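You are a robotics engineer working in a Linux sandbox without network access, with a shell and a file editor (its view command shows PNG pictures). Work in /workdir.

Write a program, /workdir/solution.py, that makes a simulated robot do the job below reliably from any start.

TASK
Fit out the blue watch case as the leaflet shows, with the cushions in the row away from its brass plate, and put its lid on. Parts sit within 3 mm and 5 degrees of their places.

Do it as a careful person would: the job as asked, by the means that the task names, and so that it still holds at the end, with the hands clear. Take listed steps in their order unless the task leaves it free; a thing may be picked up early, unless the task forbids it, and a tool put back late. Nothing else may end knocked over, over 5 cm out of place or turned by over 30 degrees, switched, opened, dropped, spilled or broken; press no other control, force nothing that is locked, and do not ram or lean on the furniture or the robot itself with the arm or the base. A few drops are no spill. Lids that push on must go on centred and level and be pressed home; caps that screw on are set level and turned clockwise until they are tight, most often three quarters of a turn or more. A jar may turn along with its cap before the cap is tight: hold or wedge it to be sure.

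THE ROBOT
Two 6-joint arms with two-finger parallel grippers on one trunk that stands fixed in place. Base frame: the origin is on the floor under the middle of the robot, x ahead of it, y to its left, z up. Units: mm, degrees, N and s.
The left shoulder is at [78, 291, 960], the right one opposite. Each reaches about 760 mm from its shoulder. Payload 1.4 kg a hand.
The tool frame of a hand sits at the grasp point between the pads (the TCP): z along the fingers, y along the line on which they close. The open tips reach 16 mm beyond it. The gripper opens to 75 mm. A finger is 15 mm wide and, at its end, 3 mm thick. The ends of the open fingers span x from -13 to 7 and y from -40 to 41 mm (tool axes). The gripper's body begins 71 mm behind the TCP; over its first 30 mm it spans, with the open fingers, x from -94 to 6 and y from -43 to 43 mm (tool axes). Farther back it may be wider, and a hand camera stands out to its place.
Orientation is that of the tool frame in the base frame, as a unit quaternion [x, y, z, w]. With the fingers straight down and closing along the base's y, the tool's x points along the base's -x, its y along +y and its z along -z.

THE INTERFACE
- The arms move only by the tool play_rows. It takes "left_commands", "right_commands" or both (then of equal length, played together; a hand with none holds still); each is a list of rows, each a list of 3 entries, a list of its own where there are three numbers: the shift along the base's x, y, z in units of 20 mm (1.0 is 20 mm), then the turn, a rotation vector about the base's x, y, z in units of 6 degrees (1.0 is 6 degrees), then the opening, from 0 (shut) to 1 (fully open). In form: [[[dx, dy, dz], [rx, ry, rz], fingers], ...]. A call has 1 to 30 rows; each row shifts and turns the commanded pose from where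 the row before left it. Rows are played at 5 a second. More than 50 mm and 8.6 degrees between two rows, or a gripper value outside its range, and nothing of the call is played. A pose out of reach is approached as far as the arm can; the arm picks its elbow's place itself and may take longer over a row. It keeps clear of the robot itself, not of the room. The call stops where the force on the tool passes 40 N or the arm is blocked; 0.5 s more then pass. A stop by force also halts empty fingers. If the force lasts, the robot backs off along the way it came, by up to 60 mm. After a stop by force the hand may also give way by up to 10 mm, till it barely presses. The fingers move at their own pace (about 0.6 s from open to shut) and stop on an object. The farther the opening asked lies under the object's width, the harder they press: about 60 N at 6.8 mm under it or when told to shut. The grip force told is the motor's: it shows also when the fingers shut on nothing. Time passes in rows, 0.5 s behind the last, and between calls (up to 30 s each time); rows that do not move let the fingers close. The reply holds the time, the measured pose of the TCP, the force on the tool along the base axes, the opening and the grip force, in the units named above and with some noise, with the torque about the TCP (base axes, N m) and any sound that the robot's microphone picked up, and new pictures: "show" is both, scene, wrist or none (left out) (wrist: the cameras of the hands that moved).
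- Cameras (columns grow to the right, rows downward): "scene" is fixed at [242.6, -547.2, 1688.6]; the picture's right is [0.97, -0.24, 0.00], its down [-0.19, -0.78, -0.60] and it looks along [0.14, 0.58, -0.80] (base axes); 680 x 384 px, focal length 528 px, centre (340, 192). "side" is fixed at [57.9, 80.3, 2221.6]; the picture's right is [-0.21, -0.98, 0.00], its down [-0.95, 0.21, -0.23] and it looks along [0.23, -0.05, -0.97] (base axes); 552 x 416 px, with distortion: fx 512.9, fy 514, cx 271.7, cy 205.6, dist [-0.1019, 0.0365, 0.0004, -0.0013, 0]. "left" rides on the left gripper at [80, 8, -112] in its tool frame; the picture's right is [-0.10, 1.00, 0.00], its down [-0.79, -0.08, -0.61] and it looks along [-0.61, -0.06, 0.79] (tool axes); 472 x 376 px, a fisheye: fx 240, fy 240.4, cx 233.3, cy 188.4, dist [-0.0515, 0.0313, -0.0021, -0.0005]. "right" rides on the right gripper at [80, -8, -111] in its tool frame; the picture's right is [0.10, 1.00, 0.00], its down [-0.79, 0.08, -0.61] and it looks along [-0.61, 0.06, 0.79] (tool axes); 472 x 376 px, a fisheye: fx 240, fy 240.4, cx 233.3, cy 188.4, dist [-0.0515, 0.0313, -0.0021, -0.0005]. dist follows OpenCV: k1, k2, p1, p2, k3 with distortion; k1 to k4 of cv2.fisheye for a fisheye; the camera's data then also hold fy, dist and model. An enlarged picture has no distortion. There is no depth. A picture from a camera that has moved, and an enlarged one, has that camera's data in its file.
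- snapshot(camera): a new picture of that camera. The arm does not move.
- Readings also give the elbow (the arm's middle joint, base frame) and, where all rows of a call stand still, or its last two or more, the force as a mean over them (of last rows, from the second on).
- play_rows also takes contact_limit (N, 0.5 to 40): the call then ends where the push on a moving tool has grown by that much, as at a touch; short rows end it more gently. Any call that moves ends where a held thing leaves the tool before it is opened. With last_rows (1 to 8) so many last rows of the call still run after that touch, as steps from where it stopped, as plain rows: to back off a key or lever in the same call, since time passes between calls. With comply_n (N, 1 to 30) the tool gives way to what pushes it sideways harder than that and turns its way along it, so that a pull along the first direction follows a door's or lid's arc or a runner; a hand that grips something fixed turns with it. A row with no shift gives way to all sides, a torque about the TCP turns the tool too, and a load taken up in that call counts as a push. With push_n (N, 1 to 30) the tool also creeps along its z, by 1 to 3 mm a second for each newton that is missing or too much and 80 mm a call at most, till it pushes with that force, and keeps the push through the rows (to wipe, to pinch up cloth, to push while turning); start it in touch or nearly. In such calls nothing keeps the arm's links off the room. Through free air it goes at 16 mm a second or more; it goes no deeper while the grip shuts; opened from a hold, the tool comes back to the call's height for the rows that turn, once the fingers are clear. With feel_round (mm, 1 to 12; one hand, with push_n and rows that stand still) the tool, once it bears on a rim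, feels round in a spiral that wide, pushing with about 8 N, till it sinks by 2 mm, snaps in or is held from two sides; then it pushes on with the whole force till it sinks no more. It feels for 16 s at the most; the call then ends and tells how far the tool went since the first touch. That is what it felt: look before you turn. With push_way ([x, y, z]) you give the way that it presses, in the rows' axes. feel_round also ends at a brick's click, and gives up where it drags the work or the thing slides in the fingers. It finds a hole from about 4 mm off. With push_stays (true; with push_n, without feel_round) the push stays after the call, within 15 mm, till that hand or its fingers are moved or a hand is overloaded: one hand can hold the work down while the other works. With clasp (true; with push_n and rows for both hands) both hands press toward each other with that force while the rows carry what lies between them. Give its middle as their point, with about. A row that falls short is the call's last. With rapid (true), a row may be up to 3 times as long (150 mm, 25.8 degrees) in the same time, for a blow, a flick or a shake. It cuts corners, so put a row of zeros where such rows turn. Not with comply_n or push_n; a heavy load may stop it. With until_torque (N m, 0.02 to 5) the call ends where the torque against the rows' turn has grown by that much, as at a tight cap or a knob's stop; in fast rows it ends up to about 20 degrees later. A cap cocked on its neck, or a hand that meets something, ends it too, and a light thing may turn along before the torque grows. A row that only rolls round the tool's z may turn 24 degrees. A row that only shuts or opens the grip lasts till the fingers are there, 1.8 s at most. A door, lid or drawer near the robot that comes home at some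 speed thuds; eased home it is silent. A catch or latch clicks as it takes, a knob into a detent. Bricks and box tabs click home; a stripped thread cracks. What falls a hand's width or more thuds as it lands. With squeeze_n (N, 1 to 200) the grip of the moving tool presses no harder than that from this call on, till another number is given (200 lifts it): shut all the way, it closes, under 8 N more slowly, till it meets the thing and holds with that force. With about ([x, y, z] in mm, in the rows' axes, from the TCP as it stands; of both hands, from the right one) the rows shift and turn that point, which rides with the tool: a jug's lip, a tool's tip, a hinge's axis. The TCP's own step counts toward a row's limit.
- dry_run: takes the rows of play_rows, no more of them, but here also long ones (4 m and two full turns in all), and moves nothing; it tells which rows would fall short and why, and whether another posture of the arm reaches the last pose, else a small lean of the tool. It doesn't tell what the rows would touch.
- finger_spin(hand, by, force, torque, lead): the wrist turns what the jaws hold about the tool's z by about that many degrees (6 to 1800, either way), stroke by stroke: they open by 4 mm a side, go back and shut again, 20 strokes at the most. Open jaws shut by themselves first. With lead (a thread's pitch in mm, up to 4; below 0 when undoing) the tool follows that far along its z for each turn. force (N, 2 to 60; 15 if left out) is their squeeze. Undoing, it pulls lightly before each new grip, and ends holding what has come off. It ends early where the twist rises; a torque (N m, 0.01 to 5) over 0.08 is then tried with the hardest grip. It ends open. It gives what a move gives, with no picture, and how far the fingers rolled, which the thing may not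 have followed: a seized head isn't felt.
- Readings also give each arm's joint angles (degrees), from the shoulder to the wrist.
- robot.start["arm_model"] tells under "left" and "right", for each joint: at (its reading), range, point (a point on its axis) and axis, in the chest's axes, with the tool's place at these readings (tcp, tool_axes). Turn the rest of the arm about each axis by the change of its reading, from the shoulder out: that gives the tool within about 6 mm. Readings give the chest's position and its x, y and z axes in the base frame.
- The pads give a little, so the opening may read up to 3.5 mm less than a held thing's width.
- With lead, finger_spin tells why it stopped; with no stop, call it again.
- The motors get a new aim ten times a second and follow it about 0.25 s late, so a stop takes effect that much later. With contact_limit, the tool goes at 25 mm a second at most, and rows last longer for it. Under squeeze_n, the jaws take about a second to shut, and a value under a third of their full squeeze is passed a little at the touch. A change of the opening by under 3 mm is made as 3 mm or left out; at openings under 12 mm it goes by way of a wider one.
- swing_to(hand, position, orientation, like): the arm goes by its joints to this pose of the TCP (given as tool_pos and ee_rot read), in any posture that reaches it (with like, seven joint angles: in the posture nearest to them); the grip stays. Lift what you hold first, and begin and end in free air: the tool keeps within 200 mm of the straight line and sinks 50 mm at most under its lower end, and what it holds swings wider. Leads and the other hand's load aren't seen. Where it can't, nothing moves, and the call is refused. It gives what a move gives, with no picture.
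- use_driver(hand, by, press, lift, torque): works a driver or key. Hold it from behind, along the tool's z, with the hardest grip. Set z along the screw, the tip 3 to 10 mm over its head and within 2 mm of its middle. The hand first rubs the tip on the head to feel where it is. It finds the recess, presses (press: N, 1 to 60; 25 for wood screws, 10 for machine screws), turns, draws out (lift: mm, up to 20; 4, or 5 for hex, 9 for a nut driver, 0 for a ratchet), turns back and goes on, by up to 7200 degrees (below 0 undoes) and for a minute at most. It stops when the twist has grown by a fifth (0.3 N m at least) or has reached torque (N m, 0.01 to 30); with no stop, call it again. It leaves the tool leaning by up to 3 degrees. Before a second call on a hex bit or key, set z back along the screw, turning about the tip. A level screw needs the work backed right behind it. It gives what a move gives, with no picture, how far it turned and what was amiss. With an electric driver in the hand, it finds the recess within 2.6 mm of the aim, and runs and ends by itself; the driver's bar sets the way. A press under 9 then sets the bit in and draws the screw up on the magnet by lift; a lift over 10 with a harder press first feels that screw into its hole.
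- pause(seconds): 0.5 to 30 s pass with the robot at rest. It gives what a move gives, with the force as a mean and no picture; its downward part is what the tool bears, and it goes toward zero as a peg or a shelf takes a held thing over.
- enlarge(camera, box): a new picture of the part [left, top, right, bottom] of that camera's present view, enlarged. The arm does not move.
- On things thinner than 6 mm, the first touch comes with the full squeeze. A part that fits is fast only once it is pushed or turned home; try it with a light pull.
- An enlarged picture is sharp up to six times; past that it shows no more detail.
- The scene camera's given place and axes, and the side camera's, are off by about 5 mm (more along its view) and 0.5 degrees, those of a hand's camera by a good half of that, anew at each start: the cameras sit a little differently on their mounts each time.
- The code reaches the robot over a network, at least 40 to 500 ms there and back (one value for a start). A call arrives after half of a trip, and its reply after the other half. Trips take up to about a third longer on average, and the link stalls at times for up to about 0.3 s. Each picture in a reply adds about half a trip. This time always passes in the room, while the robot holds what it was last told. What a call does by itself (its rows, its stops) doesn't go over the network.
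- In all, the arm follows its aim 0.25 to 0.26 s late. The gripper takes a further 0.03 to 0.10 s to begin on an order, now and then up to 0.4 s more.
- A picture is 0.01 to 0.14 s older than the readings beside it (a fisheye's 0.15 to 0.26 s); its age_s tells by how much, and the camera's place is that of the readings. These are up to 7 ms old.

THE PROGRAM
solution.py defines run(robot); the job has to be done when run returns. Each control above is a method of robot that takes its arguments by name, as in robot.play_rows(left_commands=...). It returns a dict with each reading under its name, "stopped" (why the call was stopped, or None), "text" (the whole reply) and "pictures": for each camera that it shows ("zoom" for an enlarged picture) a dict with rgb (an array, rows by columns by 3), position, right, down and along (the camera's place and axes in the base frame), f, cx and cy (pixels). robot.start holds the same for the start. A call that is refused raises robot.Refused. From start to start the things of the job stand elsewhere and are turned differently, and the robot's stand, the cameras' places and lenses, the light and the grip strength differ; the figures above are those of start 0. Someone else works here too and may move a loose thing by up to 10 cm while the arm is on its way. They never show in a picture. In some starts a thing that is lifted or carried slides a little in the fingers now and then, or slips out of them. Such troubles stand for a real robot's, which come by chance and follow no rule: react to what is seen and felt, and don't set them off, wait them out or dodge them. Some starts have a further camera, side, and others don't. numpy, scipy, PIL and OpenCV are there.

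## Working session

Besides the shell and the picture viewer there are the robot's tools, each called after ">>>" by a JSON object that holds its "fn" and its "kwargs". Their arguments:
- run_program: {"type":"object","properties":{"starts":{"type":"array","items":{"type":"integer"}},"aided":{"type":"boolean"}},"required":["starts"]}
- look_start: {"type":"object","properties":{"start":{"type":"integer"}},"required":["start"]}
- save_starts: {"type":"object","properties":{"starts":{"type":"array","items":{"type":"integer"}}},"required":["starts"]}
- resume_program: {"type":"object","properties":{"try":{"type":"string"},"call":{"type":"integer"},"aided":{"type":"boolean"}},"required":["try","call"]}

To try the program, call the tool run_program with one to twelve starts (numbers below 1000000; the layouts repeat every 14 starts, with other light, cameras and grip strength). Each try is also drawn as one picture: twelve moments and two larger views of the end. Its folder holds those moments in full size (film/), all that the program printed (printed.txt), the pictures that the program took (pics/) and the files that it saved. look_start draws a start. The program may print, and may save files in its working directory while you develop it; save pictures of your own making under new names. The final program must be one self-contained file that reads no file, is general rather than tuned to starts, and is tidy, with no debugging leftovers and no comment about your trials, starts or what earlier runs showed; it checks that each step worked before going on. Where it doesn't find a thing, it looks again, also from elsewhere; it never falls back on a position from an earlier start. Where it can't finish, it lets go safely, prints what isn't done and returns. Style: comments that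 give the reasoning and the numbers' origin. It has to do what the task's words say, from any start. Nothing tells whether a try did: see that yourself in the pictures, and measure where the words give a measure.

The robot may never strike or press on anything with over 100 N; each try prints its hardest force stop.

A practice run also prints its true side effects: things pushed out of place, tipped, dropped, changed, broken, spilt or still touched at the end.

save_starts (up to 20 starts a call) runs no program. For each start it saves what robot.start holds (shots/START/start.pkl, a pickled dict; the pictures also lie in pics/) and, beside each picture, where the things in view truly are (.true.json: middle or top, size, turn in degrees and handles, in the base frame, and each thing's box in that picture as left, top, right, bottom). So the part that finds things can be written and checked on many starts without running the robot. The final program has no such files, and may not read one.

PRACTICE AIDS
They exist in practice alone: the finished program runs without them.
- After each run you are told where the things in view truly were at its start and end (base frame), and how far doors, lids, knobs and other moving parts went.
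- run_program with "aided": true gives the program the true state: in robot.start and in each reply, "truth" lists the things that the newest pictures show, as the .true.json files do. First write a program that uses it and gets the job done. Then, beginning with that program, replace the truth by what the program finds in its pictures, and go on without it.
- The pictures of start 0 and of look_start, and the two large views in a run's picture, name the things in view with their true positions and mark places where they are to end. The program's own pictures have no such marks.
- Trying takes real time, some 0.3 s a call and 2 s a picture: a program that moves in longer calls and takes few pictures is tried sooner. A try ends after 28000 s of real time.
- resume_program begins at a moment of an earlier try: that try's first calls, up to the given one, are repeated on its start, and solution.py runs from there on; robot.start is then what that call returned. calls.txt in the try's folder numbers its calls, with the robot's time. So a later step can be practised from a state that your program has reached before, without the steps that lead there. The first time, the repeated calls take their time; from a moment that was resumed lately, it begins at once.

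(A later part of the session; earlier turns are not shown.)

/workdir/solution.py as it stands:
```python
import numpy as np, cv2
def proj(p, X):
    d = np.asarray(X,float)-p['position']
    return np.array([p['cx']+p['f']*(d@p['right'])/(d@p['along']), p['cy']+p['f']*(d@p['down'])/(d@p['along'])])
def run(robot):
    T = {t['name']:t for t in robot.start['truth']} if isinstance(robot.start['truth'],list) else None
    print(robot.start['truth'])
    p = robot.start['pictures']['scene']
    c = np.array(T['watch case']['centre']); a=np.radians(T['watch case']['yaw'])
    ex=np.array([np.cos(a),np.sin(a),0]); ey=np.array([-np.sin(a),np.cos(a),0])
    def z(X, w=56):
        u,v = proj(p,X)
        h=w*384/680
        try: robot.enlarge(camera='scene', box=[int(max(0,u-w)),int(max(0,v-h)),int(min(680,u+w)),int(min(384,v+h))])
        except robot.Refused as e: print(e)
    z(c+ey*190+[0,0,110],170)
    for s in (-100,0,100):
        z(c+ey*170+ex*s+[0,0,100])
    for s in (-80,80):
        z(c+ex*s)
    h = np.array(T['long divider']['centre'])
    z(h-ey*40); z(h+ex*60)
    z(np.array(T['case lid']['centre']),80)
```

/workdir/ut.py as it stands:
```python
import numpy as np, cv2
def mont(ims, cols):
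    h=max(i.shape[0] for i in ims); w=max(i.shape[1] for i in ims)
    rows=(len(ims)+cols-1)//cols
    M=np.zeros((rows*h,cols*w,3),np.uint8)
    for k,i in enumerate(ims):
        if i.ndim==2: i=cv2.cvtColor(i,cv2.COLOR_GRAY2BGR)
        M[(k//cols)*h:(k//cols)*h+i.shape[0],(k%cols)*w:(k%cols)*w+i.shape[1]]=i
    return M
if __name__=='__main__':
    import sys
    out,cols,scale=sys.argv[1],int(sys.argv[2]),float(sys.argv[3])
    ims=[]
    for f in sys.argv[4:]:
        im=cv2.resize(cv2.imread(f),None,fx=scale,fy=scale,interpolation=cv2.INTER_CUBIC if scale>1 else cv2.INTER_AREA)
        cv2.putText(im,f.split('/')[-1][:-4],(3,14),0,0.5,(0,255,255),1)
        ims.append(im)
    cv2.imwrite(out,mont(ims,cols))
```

View /workdir/v/a.png

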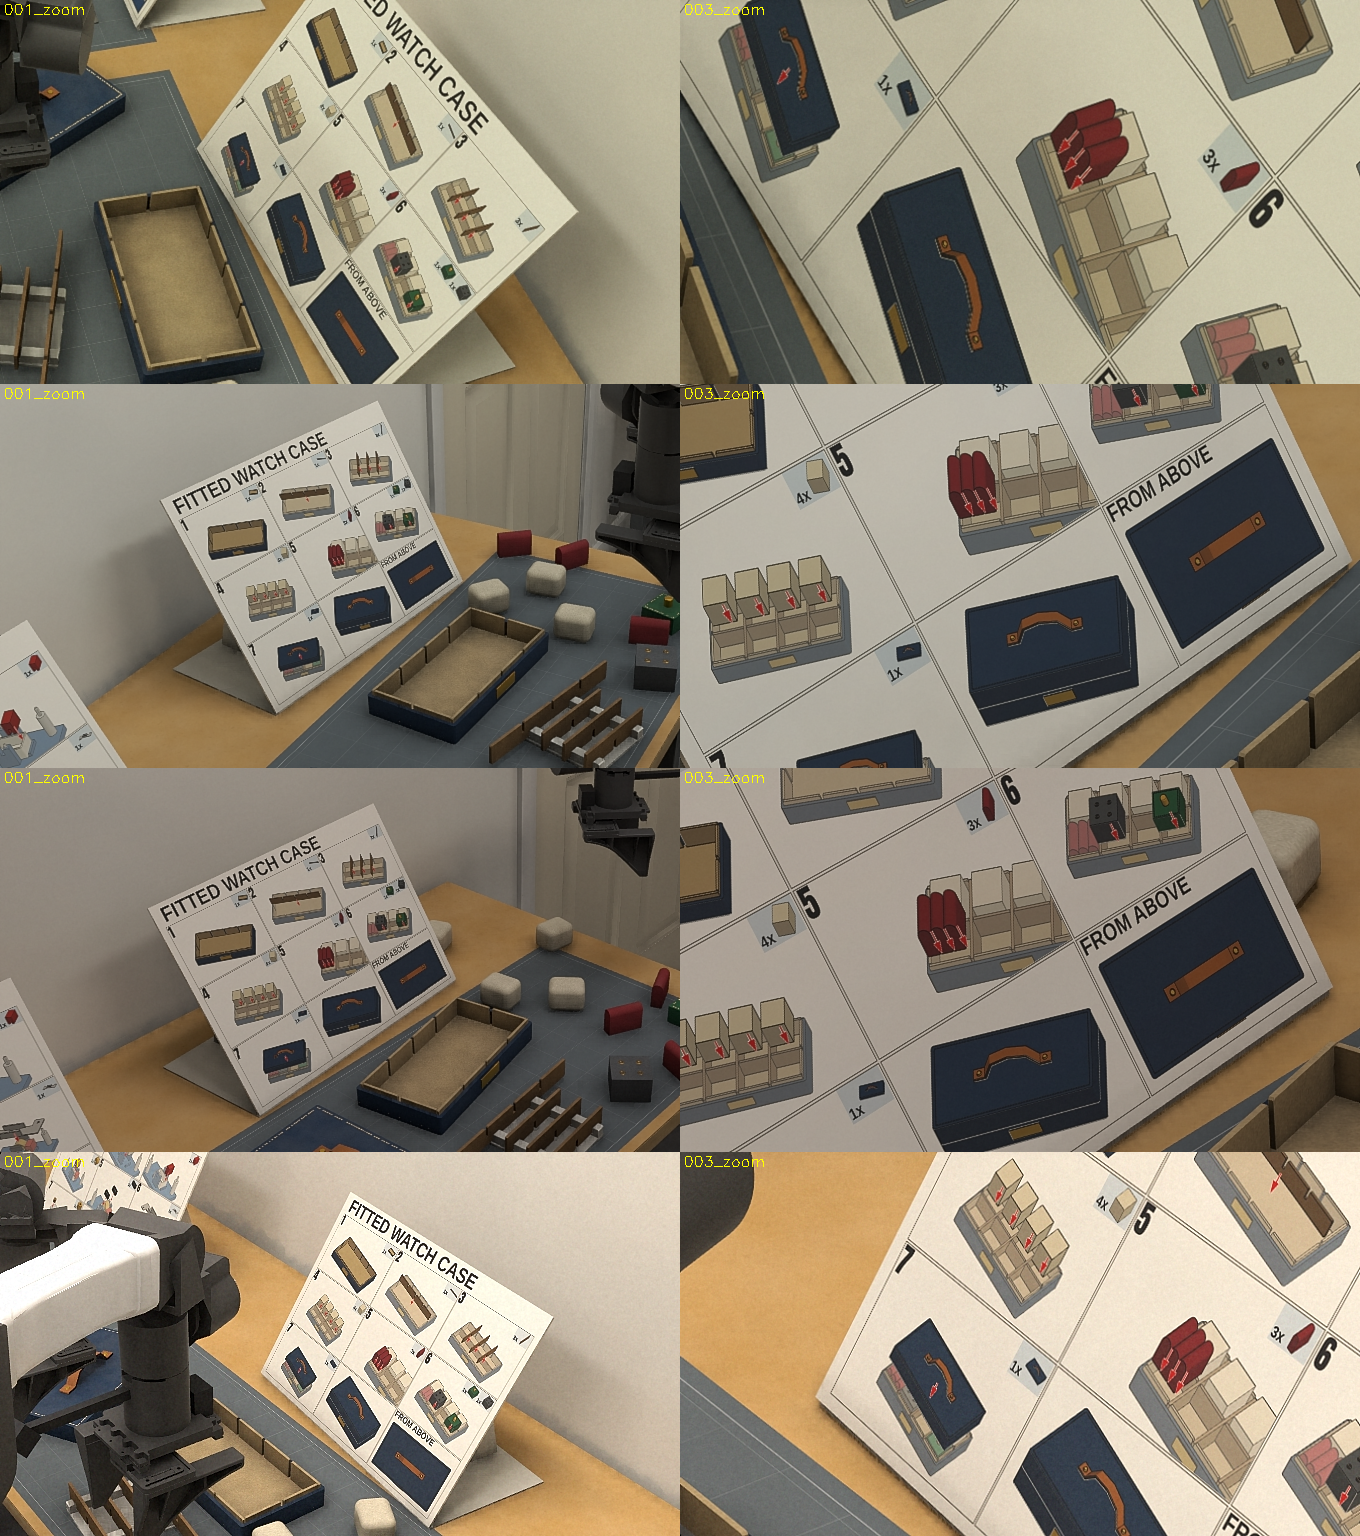

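View /workdir/v/b.png

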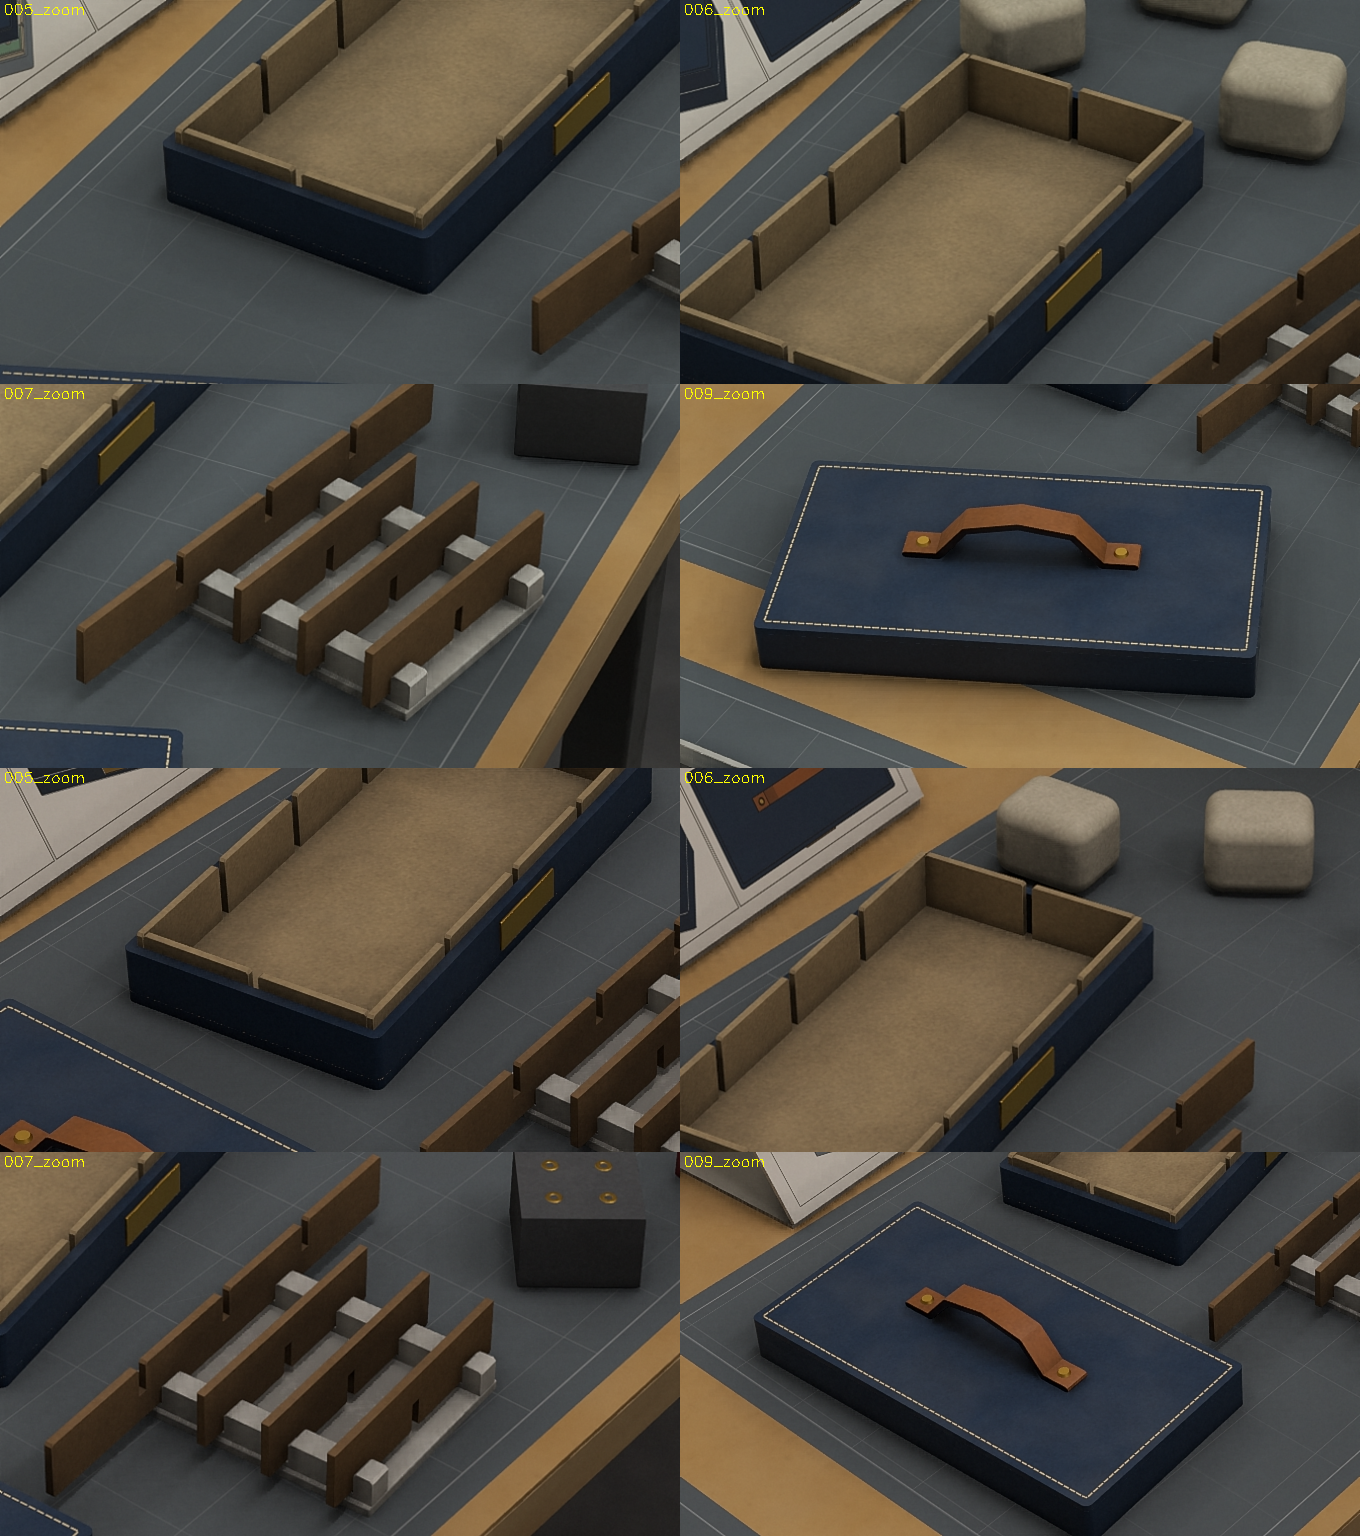

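```bash
cd /workdir; cat > base0.py <<'E'
import numpy as np, cv2, pickle, time
from scipy.spatial.transform import Rotation as Rot
LOG=[]
def Rz(a): return Rot.from_euler('z',a,degrees=True).as_matrix()
DOWN=np.diag([-1.,1,-1])
class A:
    def __init__(s,robot,h):
        s.r=robot; s.h=h; s.last=robot.start; s.p,s.R=s.pose(); s.g=1.0
    def pose(s):
        return np.array(s.last[s.h+'_tool_pos'],float), Rot.from_quat(s.last[s.h+'_ee_rot']).as_matrix()
    def go(s,p=None,R=None,g=None,step=30,hold=0,tag='',rstep=8,**kw):
        p=s.p if p is None else np.array(p,float); R=s.R if R is None else R
        if g is not None: s.g=g
        d=p-s.p; w=Rot.from_matrix(R@s.R.T).as_rotvec(degrees=True)
        n=int(max(1,np.ceil(np.linalg.norm(d)/step),np.ceil(np.linalg.norm(w)/rstep)))
        rows=[[list(map(float,d/n/20)),list(map(float,w/n/6)),float(s.g)]]*n+[[[0,0,0],[0,0,0],float(s.g)]]*hold
        t0=time.time()
        for i in range(0,len(rows),30):
            s.last=s.r.play_rows(**{s.h+'_commands':rows[i:i+30]},**kw)
        s.p,s.R=p,R
        LOG.append(dict(tag=tag,h=s.h,cp=p,cR=R,wall=time.time()-t0,**s.last))
        return s.last
    def snap(s,tag='',cam=None):
        t0=time.time(); r=s.r.snapshot(camera=cam or s.h); LOG.append(dict(tag=tag,h=s.h,wall=time.time()-t0,**r)); return r
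    def zoom(s,box,tag='',cam=None):
        t0=time.time(); r=s.r.enlarge(camera=cam or s.h,box=box); LOG.append(dict(tag=tag,h=s.h,wall=time.time()-t0,**r)); return r
def save(): pickle.dump(LOG,open('log.pkl','wb'))
E
cat base0.py > solution.py; cat >> solution.py <<'E'
def run(robot):
    L=A(robot,'left')
    LOG.append(dict(tag='start',**robot.start))
    c=np.array([521,208,830.])
    L.go(c,Rz(-11)@DOWN,tag='go')
    for i in range(3): L.go(tag='still',hold=2)
    for ax in range(3):
        for sg,n in ((1,8),(-1,16),(1,8)):
            for i in range(n):
                d=np.zeros(3); d[ax]=sg*1.0
                L.go(L.p+d,tag=f'step{ax}')
    for ax in range(3):
        for sg,n in ((1,6),(-1,12),(1,6)):
            for i in range(n):
                d=np.zeros(3); d[ax]=sg*0.7
                L.go(R=Rot.from_rotvec(d,degrees=True).as_matrix()@L.R,tag=f'rot{ax}')
    L.snap('a'); L.zoom([0,0,472,376],'b'); L.zoom([136,100,336,260],'b'); L.zoom([196,100,276,164],'b')
    L.go(g=0.05,hold=3); L.snap('a'); 
    L.go(R=Rz(90)@L.R,hold=3); L.snap('a'); L.snap('a','scene')
    save()
E
```

```text
(no output)
```

>>> {"fn": "run_program", "kwargs": {"starts": [4]}}

```text
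start 4: the program ran to its end; ended at 172 s after 181 calls; force stops 0; side effects: none; picture: runs/005_start4/film.png
truly, at the start (base frame, mm): watch case middle [521.0, 208.0, 758.0], turned -101.0 degrees; long divider middle [367.0, 223.0, 762.0], turned -96.0 degrees; short divider middle [335.0, 226.0, 762.0], turned -96.0 degrees; short divider middle [303.0, 230.0, 762.0], turned -96.0 degrees; short divider middle [272.0, 233.0, 762.0], turned -96.0 degrees; watch cushion middle [472.0, -166.0, 761.0], turned 14.0 degrees; watch cushion middle [308.0, -23.0, 761.0], turned 1.0 degrees; watch cushion middle [580.0, -147.0, 761.0], turned -15.0 degrees; watch cushion middle [702.0, -46.0, 761.0], turned 158.0 degrees; ring roll middle [295.0, 68.0, 760.0], turned -151.0 degrees; ring roll middle [565.0, 13.0, 760.0], turned 92.0 degrees; ring roll middle [578.0, -59.0, 760.0], turned -11.0 degrees; cufflink pad middle [431.0, 17.0, 760.0], turned -13.0 degrees; stud coffer middle [432.0, -73.0, 761.0], turned -74.0 degrees; case lid middle [450.0, 498.0, 767.0], turned 151.0 degrees; divider holder middle [319.0, 228.0, 749.0], turned -96.0 degrees
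truly, at the end (base frame, mm): watch case middle [521.0, 208.0, 758.0], turned -101.0 degrees; long divider middle [367.0, 223.0, 762.0], turned -96.0 degrees; short divider middle [335.0, 226.0, 762.0], turned -96.0 degrees; short divider middle [303.0, 230.0, 762.0], turned -96.0 degrees; short divider middle [272.0, 233.0, 762.0], turned -96.0 degrees; watch cushion middle [472.0, -166.0, 761.0], turned 14.0 degrees; watch cushion middle [308.0, -23.0, 761.0], turned 1.0 degrees; watch cushion middle [580.0, -147.0, 761.0], turned -15.0 degrees; watch cushion middle [702.0, -46.0, 761.0], turned 158.0 degrees; ring roll middle [295.0, 68.0, 760.0], turned -151.0 degrees; ring roll middle [565.0, 13.0, 760.0], turned 92.0 degrees; ring roll middle [578.0, -59.0, 760.0], turned -11.0 degrees; cufflink pad middle [431.0, 17.0, 760.0], turned -13.0 degrees; stud coffer middle [432.0, -73.0, 761.0], turned -74.0 degrees; case lid middle [450.0, 498.0, 767.0], turned 151.0 degrees; divider holder middle [319.0, 228.0, 749.0], turned -96.0 degrees
```

```bash
cd /workdir; ls runs/ runs/005_start4
```

```text
runs/:
002_start4
003_start4
004_start0
004_start11
004_start5
004_start9
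005_start4

runs/005_start4:
calls.txt
film
film.png
log.pkl
pics
printed.txt
solution.py
```

```bash
cd /workdir; cat > t2.py <<'E'
import pickle, numpy as np
from scipy.spatial.transform import Rotation as Rot
np.set_printoptions(precision=2, suppress=True, linewidth=200)
L=pickle.load(open('runs/005_start4/log.pkl','rb'))
print(L[1]['text'])
print([round(l['wall'],1) for l in L[1:8]],[round(l['wall'],1) for l in L[-9:]])
for i,l in enumerate(L[1:]):
    if 'cp' in l and (l['tag'] in('go','still','step0','step2','rot2','') ):
        R=Rot.from_quat(l['left_ee_rot']).as_matrix()
        print(l['tag'],l['cp']-[521,208,830],Rot.from_matrix(l['cR']@L[1]['cR'].T).as_rotvec(degrees=True)[2].round(1),'|',np.array(l['left_tool_pos'])-[521,208,830],Rot.from_matrix(R@L[1]['cR'].T).as_rotvec(degrees=True).round(1),np.delete(l['left_joint angles'],2),l['left_ft_force']) if (i<6 or i%2==0) else None
E
python3 t2.py; python3 ut.py v/a.png 3 1 runs/005_start4/pics/*_{left,zoom,scene}.png; ls runs/005_start4/pics/*.png
```

```text
t: 2.6
left_tool_pos: [517.3, 210.0, 831.8]
left_ee_rot: [0.094, 0.996, 0.0, -0.005]
left_ft_force: [-1.9, 1.0, 0.1]
left_torque: [0.0, -0.01, 0.04]
left_finger_gap: 74.9
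left_gripper_force: 0.0
left_joint angles: [11.1, 65.6, 0.0, 37.7, 77.4, 89.9, 0.3]
left_elbow: [316.1, 250.1, 1068.9]
right_tool_pos: [297.7, -399.4, 984.4]
right_ee_rot: [0.001, 1.0, -0.007, -0.005]
right_ft_force: [0.9, 0.3, 0.4]
right_torque: [0.0, 0.0, -0.01]
right_finger_gap: 74.9
right_gripper_force: 0.2
right_joint angles: [-18.9, 6.0, 0.0, 97.3, 76.9, 91.0, -18.8]
right_elbow: [105.0, -315.1, 1223.0]
left joints allow a turn about the tool's z of: [120.0, -120.0]
chest position: [0.0, 0.3, 960.1]
chest axes: [[1.0, 0.0, 0.0], [0.0, 1.0, 0.0], [0.0, 0.0, 1.0]]
[2.3, 1.1, 1.4, 1.9, 1.1, 1.1, 1.2] [1.6, 1.6, 1.4, 1.5, 2.2, 1.6, 3.1, 1.8, 0.8]
go [0. 0. 0.] 0.0 | [-3.7  2.   1.8] [0.1 0.6 0.2] [11.1 65.6 37.7 77.4 89.9  0.3] [-1.9, 1.0, 0.1]
still [0. 0. 0.] 0.0 | [-1.8  1.8  3.3] [0.  0.1 0.3] [11.1 65.5 37.3 77.3 90.   0.3] [1.4, -0.6, 0.9]
still [0. 0. 0.] 0.0 | [-1.9  1.8  3.2] [0.  0.1 0.3] [11.1 65.5 37.3 77.3 90.   0.3] [1.9, -1.0, -0.3]
still [0. 0. 0.] 0.0 | [-2.   1.8  3.1] [0.  0.1 0.3] [11.1 65.5 37.3 77.3 90.   0.3] [2.7, -0.4, -0.4]
step0 [1. 0. 0.] 0.0 | [-1.9  1.3  2.8] [0.  0.2 0.2] [11.1 65.8 36.8 77.6 90.   0.3] [-2.1, 1.2, 0.2]
step0 [2. 0. 0.] 0.0 | [-0.9  1.5  2.6] [0.  0.2 0.2] [11.1 66.2 36.2 77.8 90.   0.3] [-2.2, -0.2, -0.7]
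step0 [3. 0. 0.] 0.0 | [1.7 1.4 2.8] [ 0.1 -0.   0.2] [11.1 67.1 34.3 78.6 90.1  0.3] [-4.9, 0.7, -0.7]
step0 [5. 0. 0.] 0.0 | [4.9 1.3 2. ] [-0.  -0.1  0.3] [11.  69.  30.7 80.1 90.   0.3] [-2.9, 0.2, -1.0]
step0 [7. 0. 0.] 0.0 | [6.9 0.2 2.2] [-0.  -0.2  0.2] [11.1 70.7 27.3 81.8 90.   0.3] [-2.2, 0.5, 0.2]
step0 [7. 0. 0.] 0.0 | [6.4 0.5 0.8] [-0.  -0.2  0.2] [11.1 69.8 29.4 80.6 90.   0.3] [-0.4, -0.6, -0.2]
step0 [5. 0. 0.] 0.0 | [ 3.1  1.1 -2.7] [0.  0.3 0.2] [11.1 68.7 32.5 79.1 90.   0.3] [-0.9, -0.1, 0.4]
step0 [3. 0. 0.] 0.0 | [ 1.6  1.1 -1.8] [0.  0.1 0.2] [11.1 67.6 34.3 78.2 90.   0.3] [0.3, -0.1, -0.4]
step0 [1. 0. 0.] 0.0 | [-0.1  1.3 -2.6] [0.  0.3 0.2] [11.1 66.9 36.  77.4 90.   0.3] [-0.1, -0.5, -0.1]
step0 [-1.  0.  0.] 0.0 | [-2.8  1.6 -3. ] [0.  0.3 0.2] [11.1 65.7 38.4 76.3 90.   0.3] [2.2, -0.8, -0.4]
step0 [-3.  0.  0.] 0.0 | [-5.   1.1 -3.4] [0.1 0.6 0.1] [11.2 65.1 39.7 75.8 90.   0.4] [-1.7, 0.3, 0.3]
step0 [-5.  0.  0.] 0.0 | [-6.4  1.9 -2.3] [0.  0.5 0.2] [11.2 64.  41.6 74.8 90.   0.3] [4.7, -0.9, 0.4]
step0 [-7.  0.  0.] 0.0 | [-8.6  0.7 -2.6] [0.2 0.6 0.1] [11.4 63.4 42.9 74.3 90.   0.5] [1.3, 1.3, -0.5]
step0 [-7.  0.  0.] 0.0 | [-10.1   0.9  -2.8] [0.2 0.6 0.1] [11.4 62.9 44.  73.8 90.   0.5] [0.4, -0.1, 0.5]
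step0 [-5.  0.  0.] 0.0 | [-4.8  0.3  2.1] [-0.  -0.3  0.1] [11.3 63.3 41.7 74.6 90.   0.5] [-0.5, 0.0, -0.2]
step0 [-3.  0.  0.] 0.0 | [-2.5 -0.2  2. ] [-0.  -0.5  0.1] [11.3 64.1 40.3 75.2 90.   0.5] [0.0, 0.2, 0.1]
step0 [-1.  0.  0.] 0.0 | [-0.9  0.9  2.6] [-0.  -0.3  0.3] [11.2 65.2 38.1 76.5 90.   0.4] [-3.9, 1.3, 0.2]
step2 [0. 0. 1.] 0.0 | [-1.8 -1.8 -0.2] [0.  0.2 0.2] [11.5 66.1 36.9 77.1 90.   0.7] [0.1, -0.6, -0.6]
step2 [0. 0. 3.] 0.0 | [-1.1 -1.1  0.8] [0.  0.1 0.2] [11.4 66.3 36.4 77.4 90.   0.6] [2.0, -0.1, -0.4]
step2 [0. 0. 5.] 0.0 | [-1.7 -1.   0.5] [0.  0.5 0.2] [11.4 66.5 36.1 77.8 90.   0.6] [-0.8, 0.6, -0.9]
step2 [0. 0. 7.] 0.0 | [-0.8 -1.2  3.8] [0.  0.1 0.2] [11.4 66.5 35.4 78.3 90.   0.6] [3.1, -1.3, 1.1]
step2 [0. 0. 7.] 0.0 | [-1.5 -1.4  3.9] [0.  0.3 0.2] [11.4 66.6 35.2 78.6 90.   0.6] [1.2, 1.0, -0.8]
step2 [0. 0. 5.] 0.0 | [-2.5 -2.7  3. ] [ 0.   0.5 -0. ] [11.6 66.5 35.5 78.5 90.   0.6] [-2.3, 0.2, -0.8]
step2 [0. 0. 3.] 0.0 | [-2.8 -0.9  1.8] [0.  0.5 0.2] [11.4 66.1 36.7 77.7 90.   0.6] [-0.3, 0.4, 0.3]
step2 [0. 0. 1.] 0.0 | [-2.3 -1.   1.6] [0.  0.3 0.2] [11.4 66.  36.8 77.5 90.   0.6] [0.0, -0.1, 0.2]
step2 [ 0.  0. -1.] 0.0 | [-0.8 -1.8  1.4] [-0.  -0.1  0.1] [11.5 66.1 36.6 77.2 90.   0.6] [2.8, -1.4, -0.4]
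step2 [ 0.  0. -3.] 0.0 | [-0.7 -1.4  0.5] [-0.  -0.1  0.2] [11.4 66.  36.8 77.  90.   0.6] [0.2, 0.6, 0.6]
step2 [ 0.  0. -5.] 0.0 | [-0.6 -1.4 -2.1] [-0.  -0.2  0.2] [11.4 65.8 38.  76.1 90.   0.6] [-0.6, -0.2, -0.5]
step2 [ 0.  0. -7.] 0.0 | [-1.9 -0.8 -4.9] [0.  0.  0.2] [11.4 65.6 39.1 75.4 90.   0.6] [-2.2, 0.9, -0.4]
step2 [ 0.  0. -7.] 0.0 | [-0.6 -1.  -4.9] [-0.  -0.2  0.2] [11.4 65.7 38.7 75.4 90.   0.6] [-1.1, 0.7, -1.1]
step2 [ 0.  0. -5.] 0.0 | [-0.7 -1.2 -4.9] [-0.  -0.2  0.2] [11.4 65.6 38.9 75.3 90.   0.6] [-0.2, -0.7, 0.7]
step2 [ 0.  0. -3.] 0.0 | [ 0.  -1.2 -2.5] [-0.  -0.2  0.2] [11.4 65.9 37.8 76.1 90.   0.5] [-0.1, 0.2, -0.1]
step2 [ 0.  0. -1.] 0.0 | [-0.3 -1.6 -1.5] [-0.  -0.2  0.1] [11.4 65.9 37.6 76.3 90.   0.6] [1.1, 0.2, -0.6]
rot2 [0. 0. 0.] 0.7 | [-1.8 -0.1  0.9] [-0.1 -1.3  0.6] [11.3 62.9 42.6 73.2 90.2  0.9] [-1.5, 0.5, -0.6]
rot2 [0. 0. 0.] 2.1 | [-2.6 -0.8 -0.1] [-0.  -1.3  1.8] [11.3 62.7 43.3 72.8 90.2  2.1] [-1.4, 1.0, 0.5]
rot2 [0. 0. 0.] 3.5 | [-2.7 -0.9 -0.1] [-0.1 -1.1  3.3] [11.2 62.7 43.4 72.8 90.2  3.5] [-0.9, 0.6, 0.3]
rot2 [0. 0. 0.] 3.5 | [-3.1 -0.8 -0.3] [-0.1 -1.3  3.5] [11.2 62.6 43.6 72.7 90.2  3.7] [0.7, 0.0, -0.4]
rot2 [0. 0. 0.] 2.1 | [-4.1 -0.3 -1.4] [-0.1 -0.9  2.3] [11.3 62.6 43.9 72.6 90.2  2.5] [-4.0, 0.2, -0.4]
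rot2 [0. 0. 0.] 0.7 | [-3.3  1.1 -1.4] [ 0.  -1.2  0.9] [11.2 62.6 43.9 72.4 90.2  1.1] [-2.8, 0.4, -1.2]
rot2 [0. 0. 0.] -0.7 | [-3.   0.3  0.5] [-0.  -1.3 -0.4] [11.4 62.4 43.9 72.5 90.2 -0.1] [3.3, -0.7, 0.3]
rot2 [0. 0. 0.] -2.1 | [-3.1  1.6  0. ] [-0.1 -1.3 -1.6] [11.3 62.3 44.  72.4 90.1 -1.3] [2.7, -1.3, 0.0]
rot2 [0. 0. 0.] -3.5 | [-3.5  1.1 -0.4] [ 0. -1. -3.] [11.5 62.4 44.  72.5 90.2 -2.5] [-2.0, 0.5, -0.7]
rot2 [0. 0. 0.] -3.5 | [-2.2  0.9  0.9] [-0.1 -1.4 -3.6] [11.6 62.6 43.3 72.8 90.2 -3. ] [-1.2, 1.4, -0.3]
rot2 [0. 0. 0.] -2.1 | [-2.8  0.5 -0.4] [-0.2 -1.2 -2.4] [11.5 62.5 43.9 72.4 89.9 -2. ] [-0.8, 1.2, -0.4]
rot2 [0. 0. 0.] -0.7 | [-2.9  0.  -0.4] [-0.2 -1.1 -0.9] [11.4 62.5 43.9 72.4 90.  -0.5] [-0.5, -0.3, 0.0]
 [0. 0. 0.] -0.0 | [-2.6 -0.7 -0.4] [-0.3 -1.2  0.1] [11.4 62.5 43.7 72.5 89.9  0.4] [-0.8, 0.2, 0.1]
 [0. 0. 0.] 90.0 | [-4.6 -0.9 -3.8] [ 1.1 -0.6 89.6] [ 6.5 50.7 66.8 62.9 91.1 85.1] [0.9, -0.9, 0.5]
runs/005_start4/pics/000_left.png
runs/005_start4/pics/000_right.png
runs/005_start4/pics/000_scene.png
runs/005_start4/pics/000_side.png
runs/005_start4/pics/200_left.png
runs/005_start4/pics/201_zoom.png
runs/005_start4/pics/202_zoom.png
runs/005_start4/pics/203_zoom.png
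runs/005_start4/pics/205_left.png
runs/005_start4/pics/207_left.png
runs/005_start4/pics/208_scene.png
```

View /workdir/v/a.png

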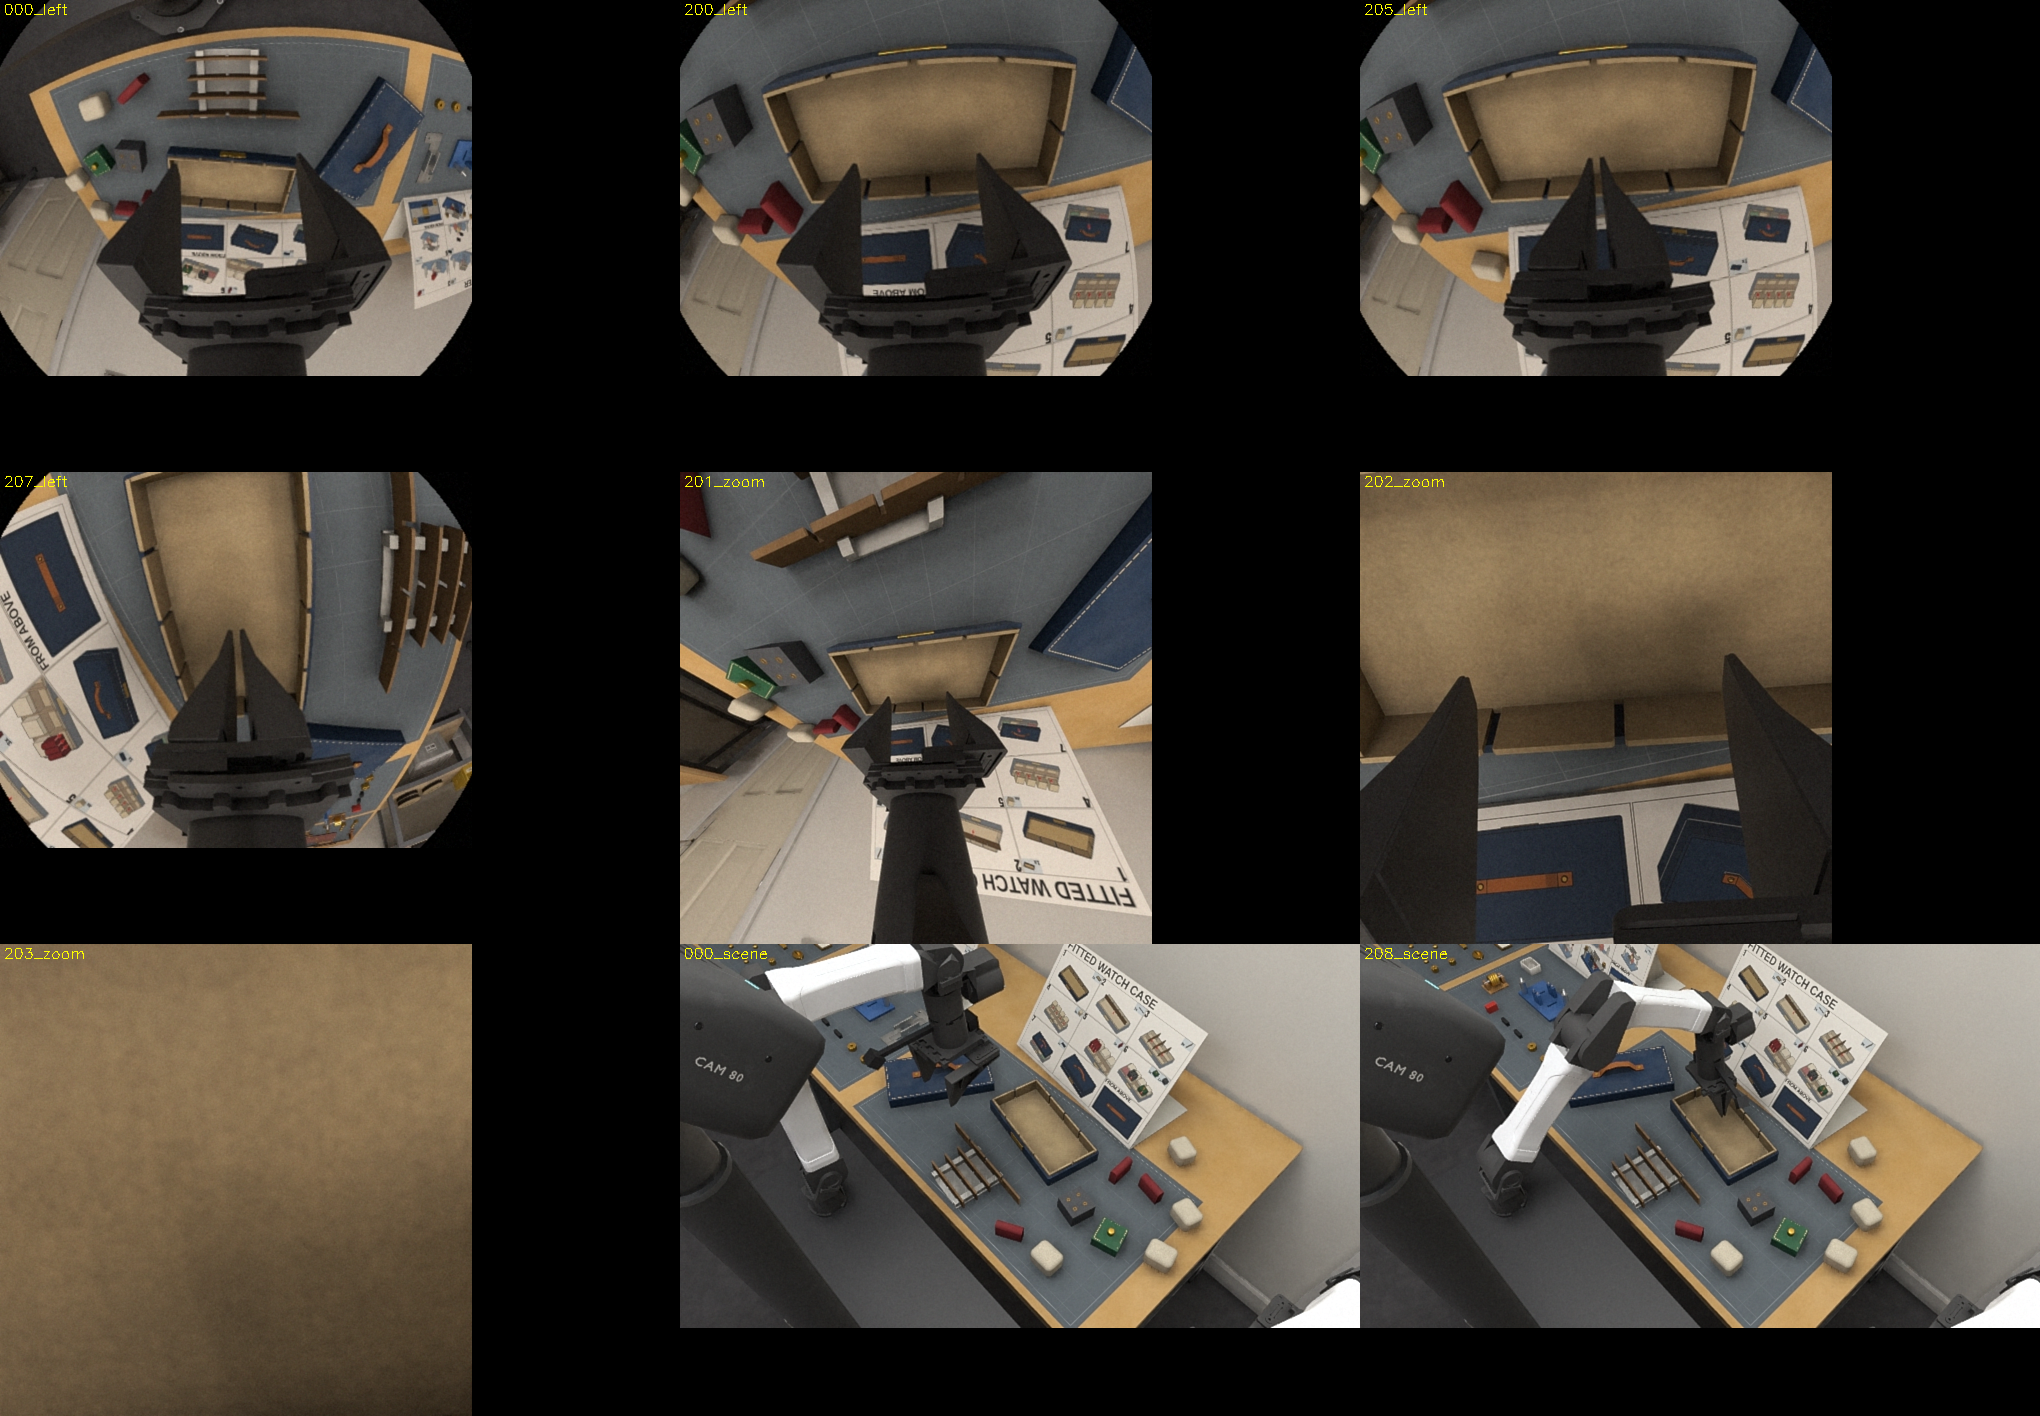

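```bash
cd /workdir; python3 - <<'E'
import pickle
L=pickle.load(open('runs/005_start4/log.pkl','rb'))
for l in L[-8:-4]:
    print([k for k in l if not k.startswith('right')], l['text'][:300]); print({k:{a:b for a,b in v.items() if a!='rgb'} for k,v in l['pictures'].items()})
E
cat base0.py > solution.py; cat >> solution.py <<'E'
def run(robot):
    L=A(robot,'left')
    LOG.append(dict(tag='start',**robot.start))
    c=np.array([521,208,830.])
    L.go(c,Rz(-11)@DOWN,tag='go')
    def P(t):
        L.last=robot.pause(seconds=t); LOG.append(dict(tag='pause',cp=L.p,cR=L.R,**L.last))
    for i in range(5): P(0.5)
    P(5)
    for i in range(8): L.go(tag='still')
    for i in range(3): L.go(tag='still10',hold=9)
    for i in range(20): L.go(L.p+[0,0.2,0],tag='y+')
    for i in range(3): P(0.5)
    for i in range(20): L.go(L.p+[0,-0.2,0],tag='y-')
    for i in range(6):
        L.go(L.p+[0,0,20],tag='up'); L.go(L.p+[0,0,-20],tag='down',step=2)
    for i in range(10): L.go(L.p+[0,0,-1],tag='cl',contact_limit=10)
    for i in range(5): L.go(tag='comply',comply_n=10)
    save()
E
cat > t2.py <<'E'
import pickle, numpy as np, sys
from scipy.spatial.transform import Rotation as Rot
np.set_printoptions(precision=2, suppress=True, linewidth=200)
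L=pickle.load(open(sys.argv[1]+'/log.pkl','rb'))
for i,l in enumerate(L[1:]):
    if 'cp' in l:
        R=Rot.from_quat(l['left_ee_rot']).as_matrix()
        print(l['tag'],l['t'],*(l['cp']-L[1]['cp']).round(1),'|',*(np.array(l['left_tool_pos'])-L[1]['cp']).round(1),'|',*np.delete(l['left_joint angles'],2),'|',*l['left_ft_force'])
E
```

```text
['tag', 'h', 'wall', 'stopped', 'text', '0.46 times; it has an f, cx and cy of its own', 'pictures'] 0.46 times; it has an f, cx and cy of its own
{'zoom': {'position': array([438.6, 231.4, 939.4]), 'right': array([0.2881, 0.9576, 0.0013]), 'down': array([ 0.7444, -0.2248,  0.6288]), 'along': array([ 0.6024, -0.1801, -0.7776]), 'f': 110.0, 'cx': 235.8, 'cy': 235.8, 'age_s': 0.201}}
['tag', 'h', 'wall', 'stopped', 'text', '2.08 times; it has an f, cx and cy of its own', 'pictures'] 2.08 times; it has an f, cx and cy of its own
{'zoom': {'position': array([438.6, 231.4, 939.4]), 'right': array([0.2881, 0.9576, 0.0013]), 'down': array([ 0.7444, -0.2248,  0.6288]), 'along': array([ 0.6024, -0.1801, -0.7776]), 'f': 498.5, 'cx': 228.5, 'cy': 257.5, 'age_s': 0.189}}
['tag', 'h', 'wall', 'stopped', 'text', '5.53 times; it has an f, cx and cy of its own', 'pictures'] 5.53 times; it has an f, cx and cy of its own
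{'zoom': {'position': array([438.6, 231.4, 939.4]), 'right': array([0.2881, 0.9576, 0.0013]), 'down': array([ 0.7444, -0.2248,  0.6288]), 'along': array([ 0.6024, -0.1801, -0.7776]), 'f': 1326.0, 'cx': 219.7, 'cy': 563.8, 'age_s': 0.175}}
['tag', 'h', 'cp', 'cR', 'wall', 'stopped', 'text', 't', 'left_tool_pos', 'left_ee_rot', 'left_ft_force', 'left_mean force', 'left_torque', 'left_finger_gap', 'left_gripper_force', 'left_joint angles', 'left_elbow', "left joints allow a turn about the tool's z of", 'chest position', 'chest axes', 'pictures'] t: 167.5
left_tool_pos: [518.4, 207.3, 829.6]
left_ee_rot: [0.095, 0.995, -0.002, 0.011]
left_ft_force: [-0.8, 0.2, 0.1]
left_mean force: [-0.65, 0.1, 0.06]
left_torque: [-0.01, -0.02, -0.01]
left_finger_gap: 4.2
left_gripper_force: 0.1
left_joint angles: [11.4, 62.5, 0.0, 43.7, 72.5, 89.9, 0.4]
lef
{}
```

>>> {"fn": "run_program", "kwargs": {"starts": [4]}}

```text
start 4: the program ran to its end; ended at 107 s after 88 calls; force stops 0; side effects: none; picture: runs/006_start4/film.png
truly, at the start (base frame, mm): watch case middle [521.0, 208.0, 758.0], turned -101.0 degrees; long divider middle [367.0, 223.0, 762.0], turned -96.0 degrees; short divider middle [335.0, 226.0, 762.0], turned -96.0 degrees; short divider middle [303.0, 230.0, 762.0], turned -96.0 degrees; short divider middle [272.0, 233.0, 762.0], turned -96.0 degrees; watch cushion middle [472.0, -166.0, 761.0], turned 14.0 degrees; watch cushion middle [308.0, -23.0, 761.0], turned 1.0 degrees; watch cushion middle [580.0, -147.0, 761.0], turned -15.0 degrees; watch cushion middle [702.0, -46.0, 761.0], turned 158.0 degrees; ring roll middle [295.0, 68.0, 760.0], turned -151.0 degrees; ring roll middle [565.0, 13.0, 760.0], turned 92.0 degrees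; ring roll middle [578.0, -59.0, 760.0], turned -11.0 degrees; cufflink pad middle [431.0, 17.0, 760.0], turned -13.0 degrees; stud coffer middle [432.0, -73.0, 761.0], turned -74.0 degrees; case lid middle [450.0, 498.0, 767.0], turned 151.0 degrees; divider holder middle [319.0, 228.0, 749.0], turned -96.0 degrees
truly, at the end (base frame, mm): watch case middle [521.0, 208.0, 758.0], turned -101.0 degrees; long divider middle [367.0, 223.0, 762.0], turned -96.0 degrees; short divider middle [335.0, 226.0, 762.0], turned -96.0 degrees; short divider middle [303.0, 230.0, 762.0], turned -96.0 degrees; short divider middle [272.0, 233.0, 762.0], turned -96.0 degrees; watch cushion middle [472.0, -166.0, 761.0], turned 14.0 degrees; watch cushion middle [308.0, -23.0, 761.0], turned 1.0 degrees; watch cushion middle [580.0, -147.0, 761.0], turned -15.0 degrees; watch cushion middle [702.0, -46.0, 761.0], turned 158.0 degrees; ring roll middle [295.0, 68.0, 760.0], turned -151.0 degrees; ring roll middle [565.0, 13.0, 760.0], turned 92.0 degrees; ring roll middle [578.0, -59.0, 760.0], turned -11.0 degrees; cufflink pad middle [431.0, 17.0, 760.0], turned -13.0 degrees; stud coffer middle [432.0, -73.0, 761.0], turned -74.0 degrees; case lid middle [450.0, 498.0, 767.0], turned 151.0 degrees; divider holder middle [319.0, 228.0, 749.0], turned -96.0 degrees
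```

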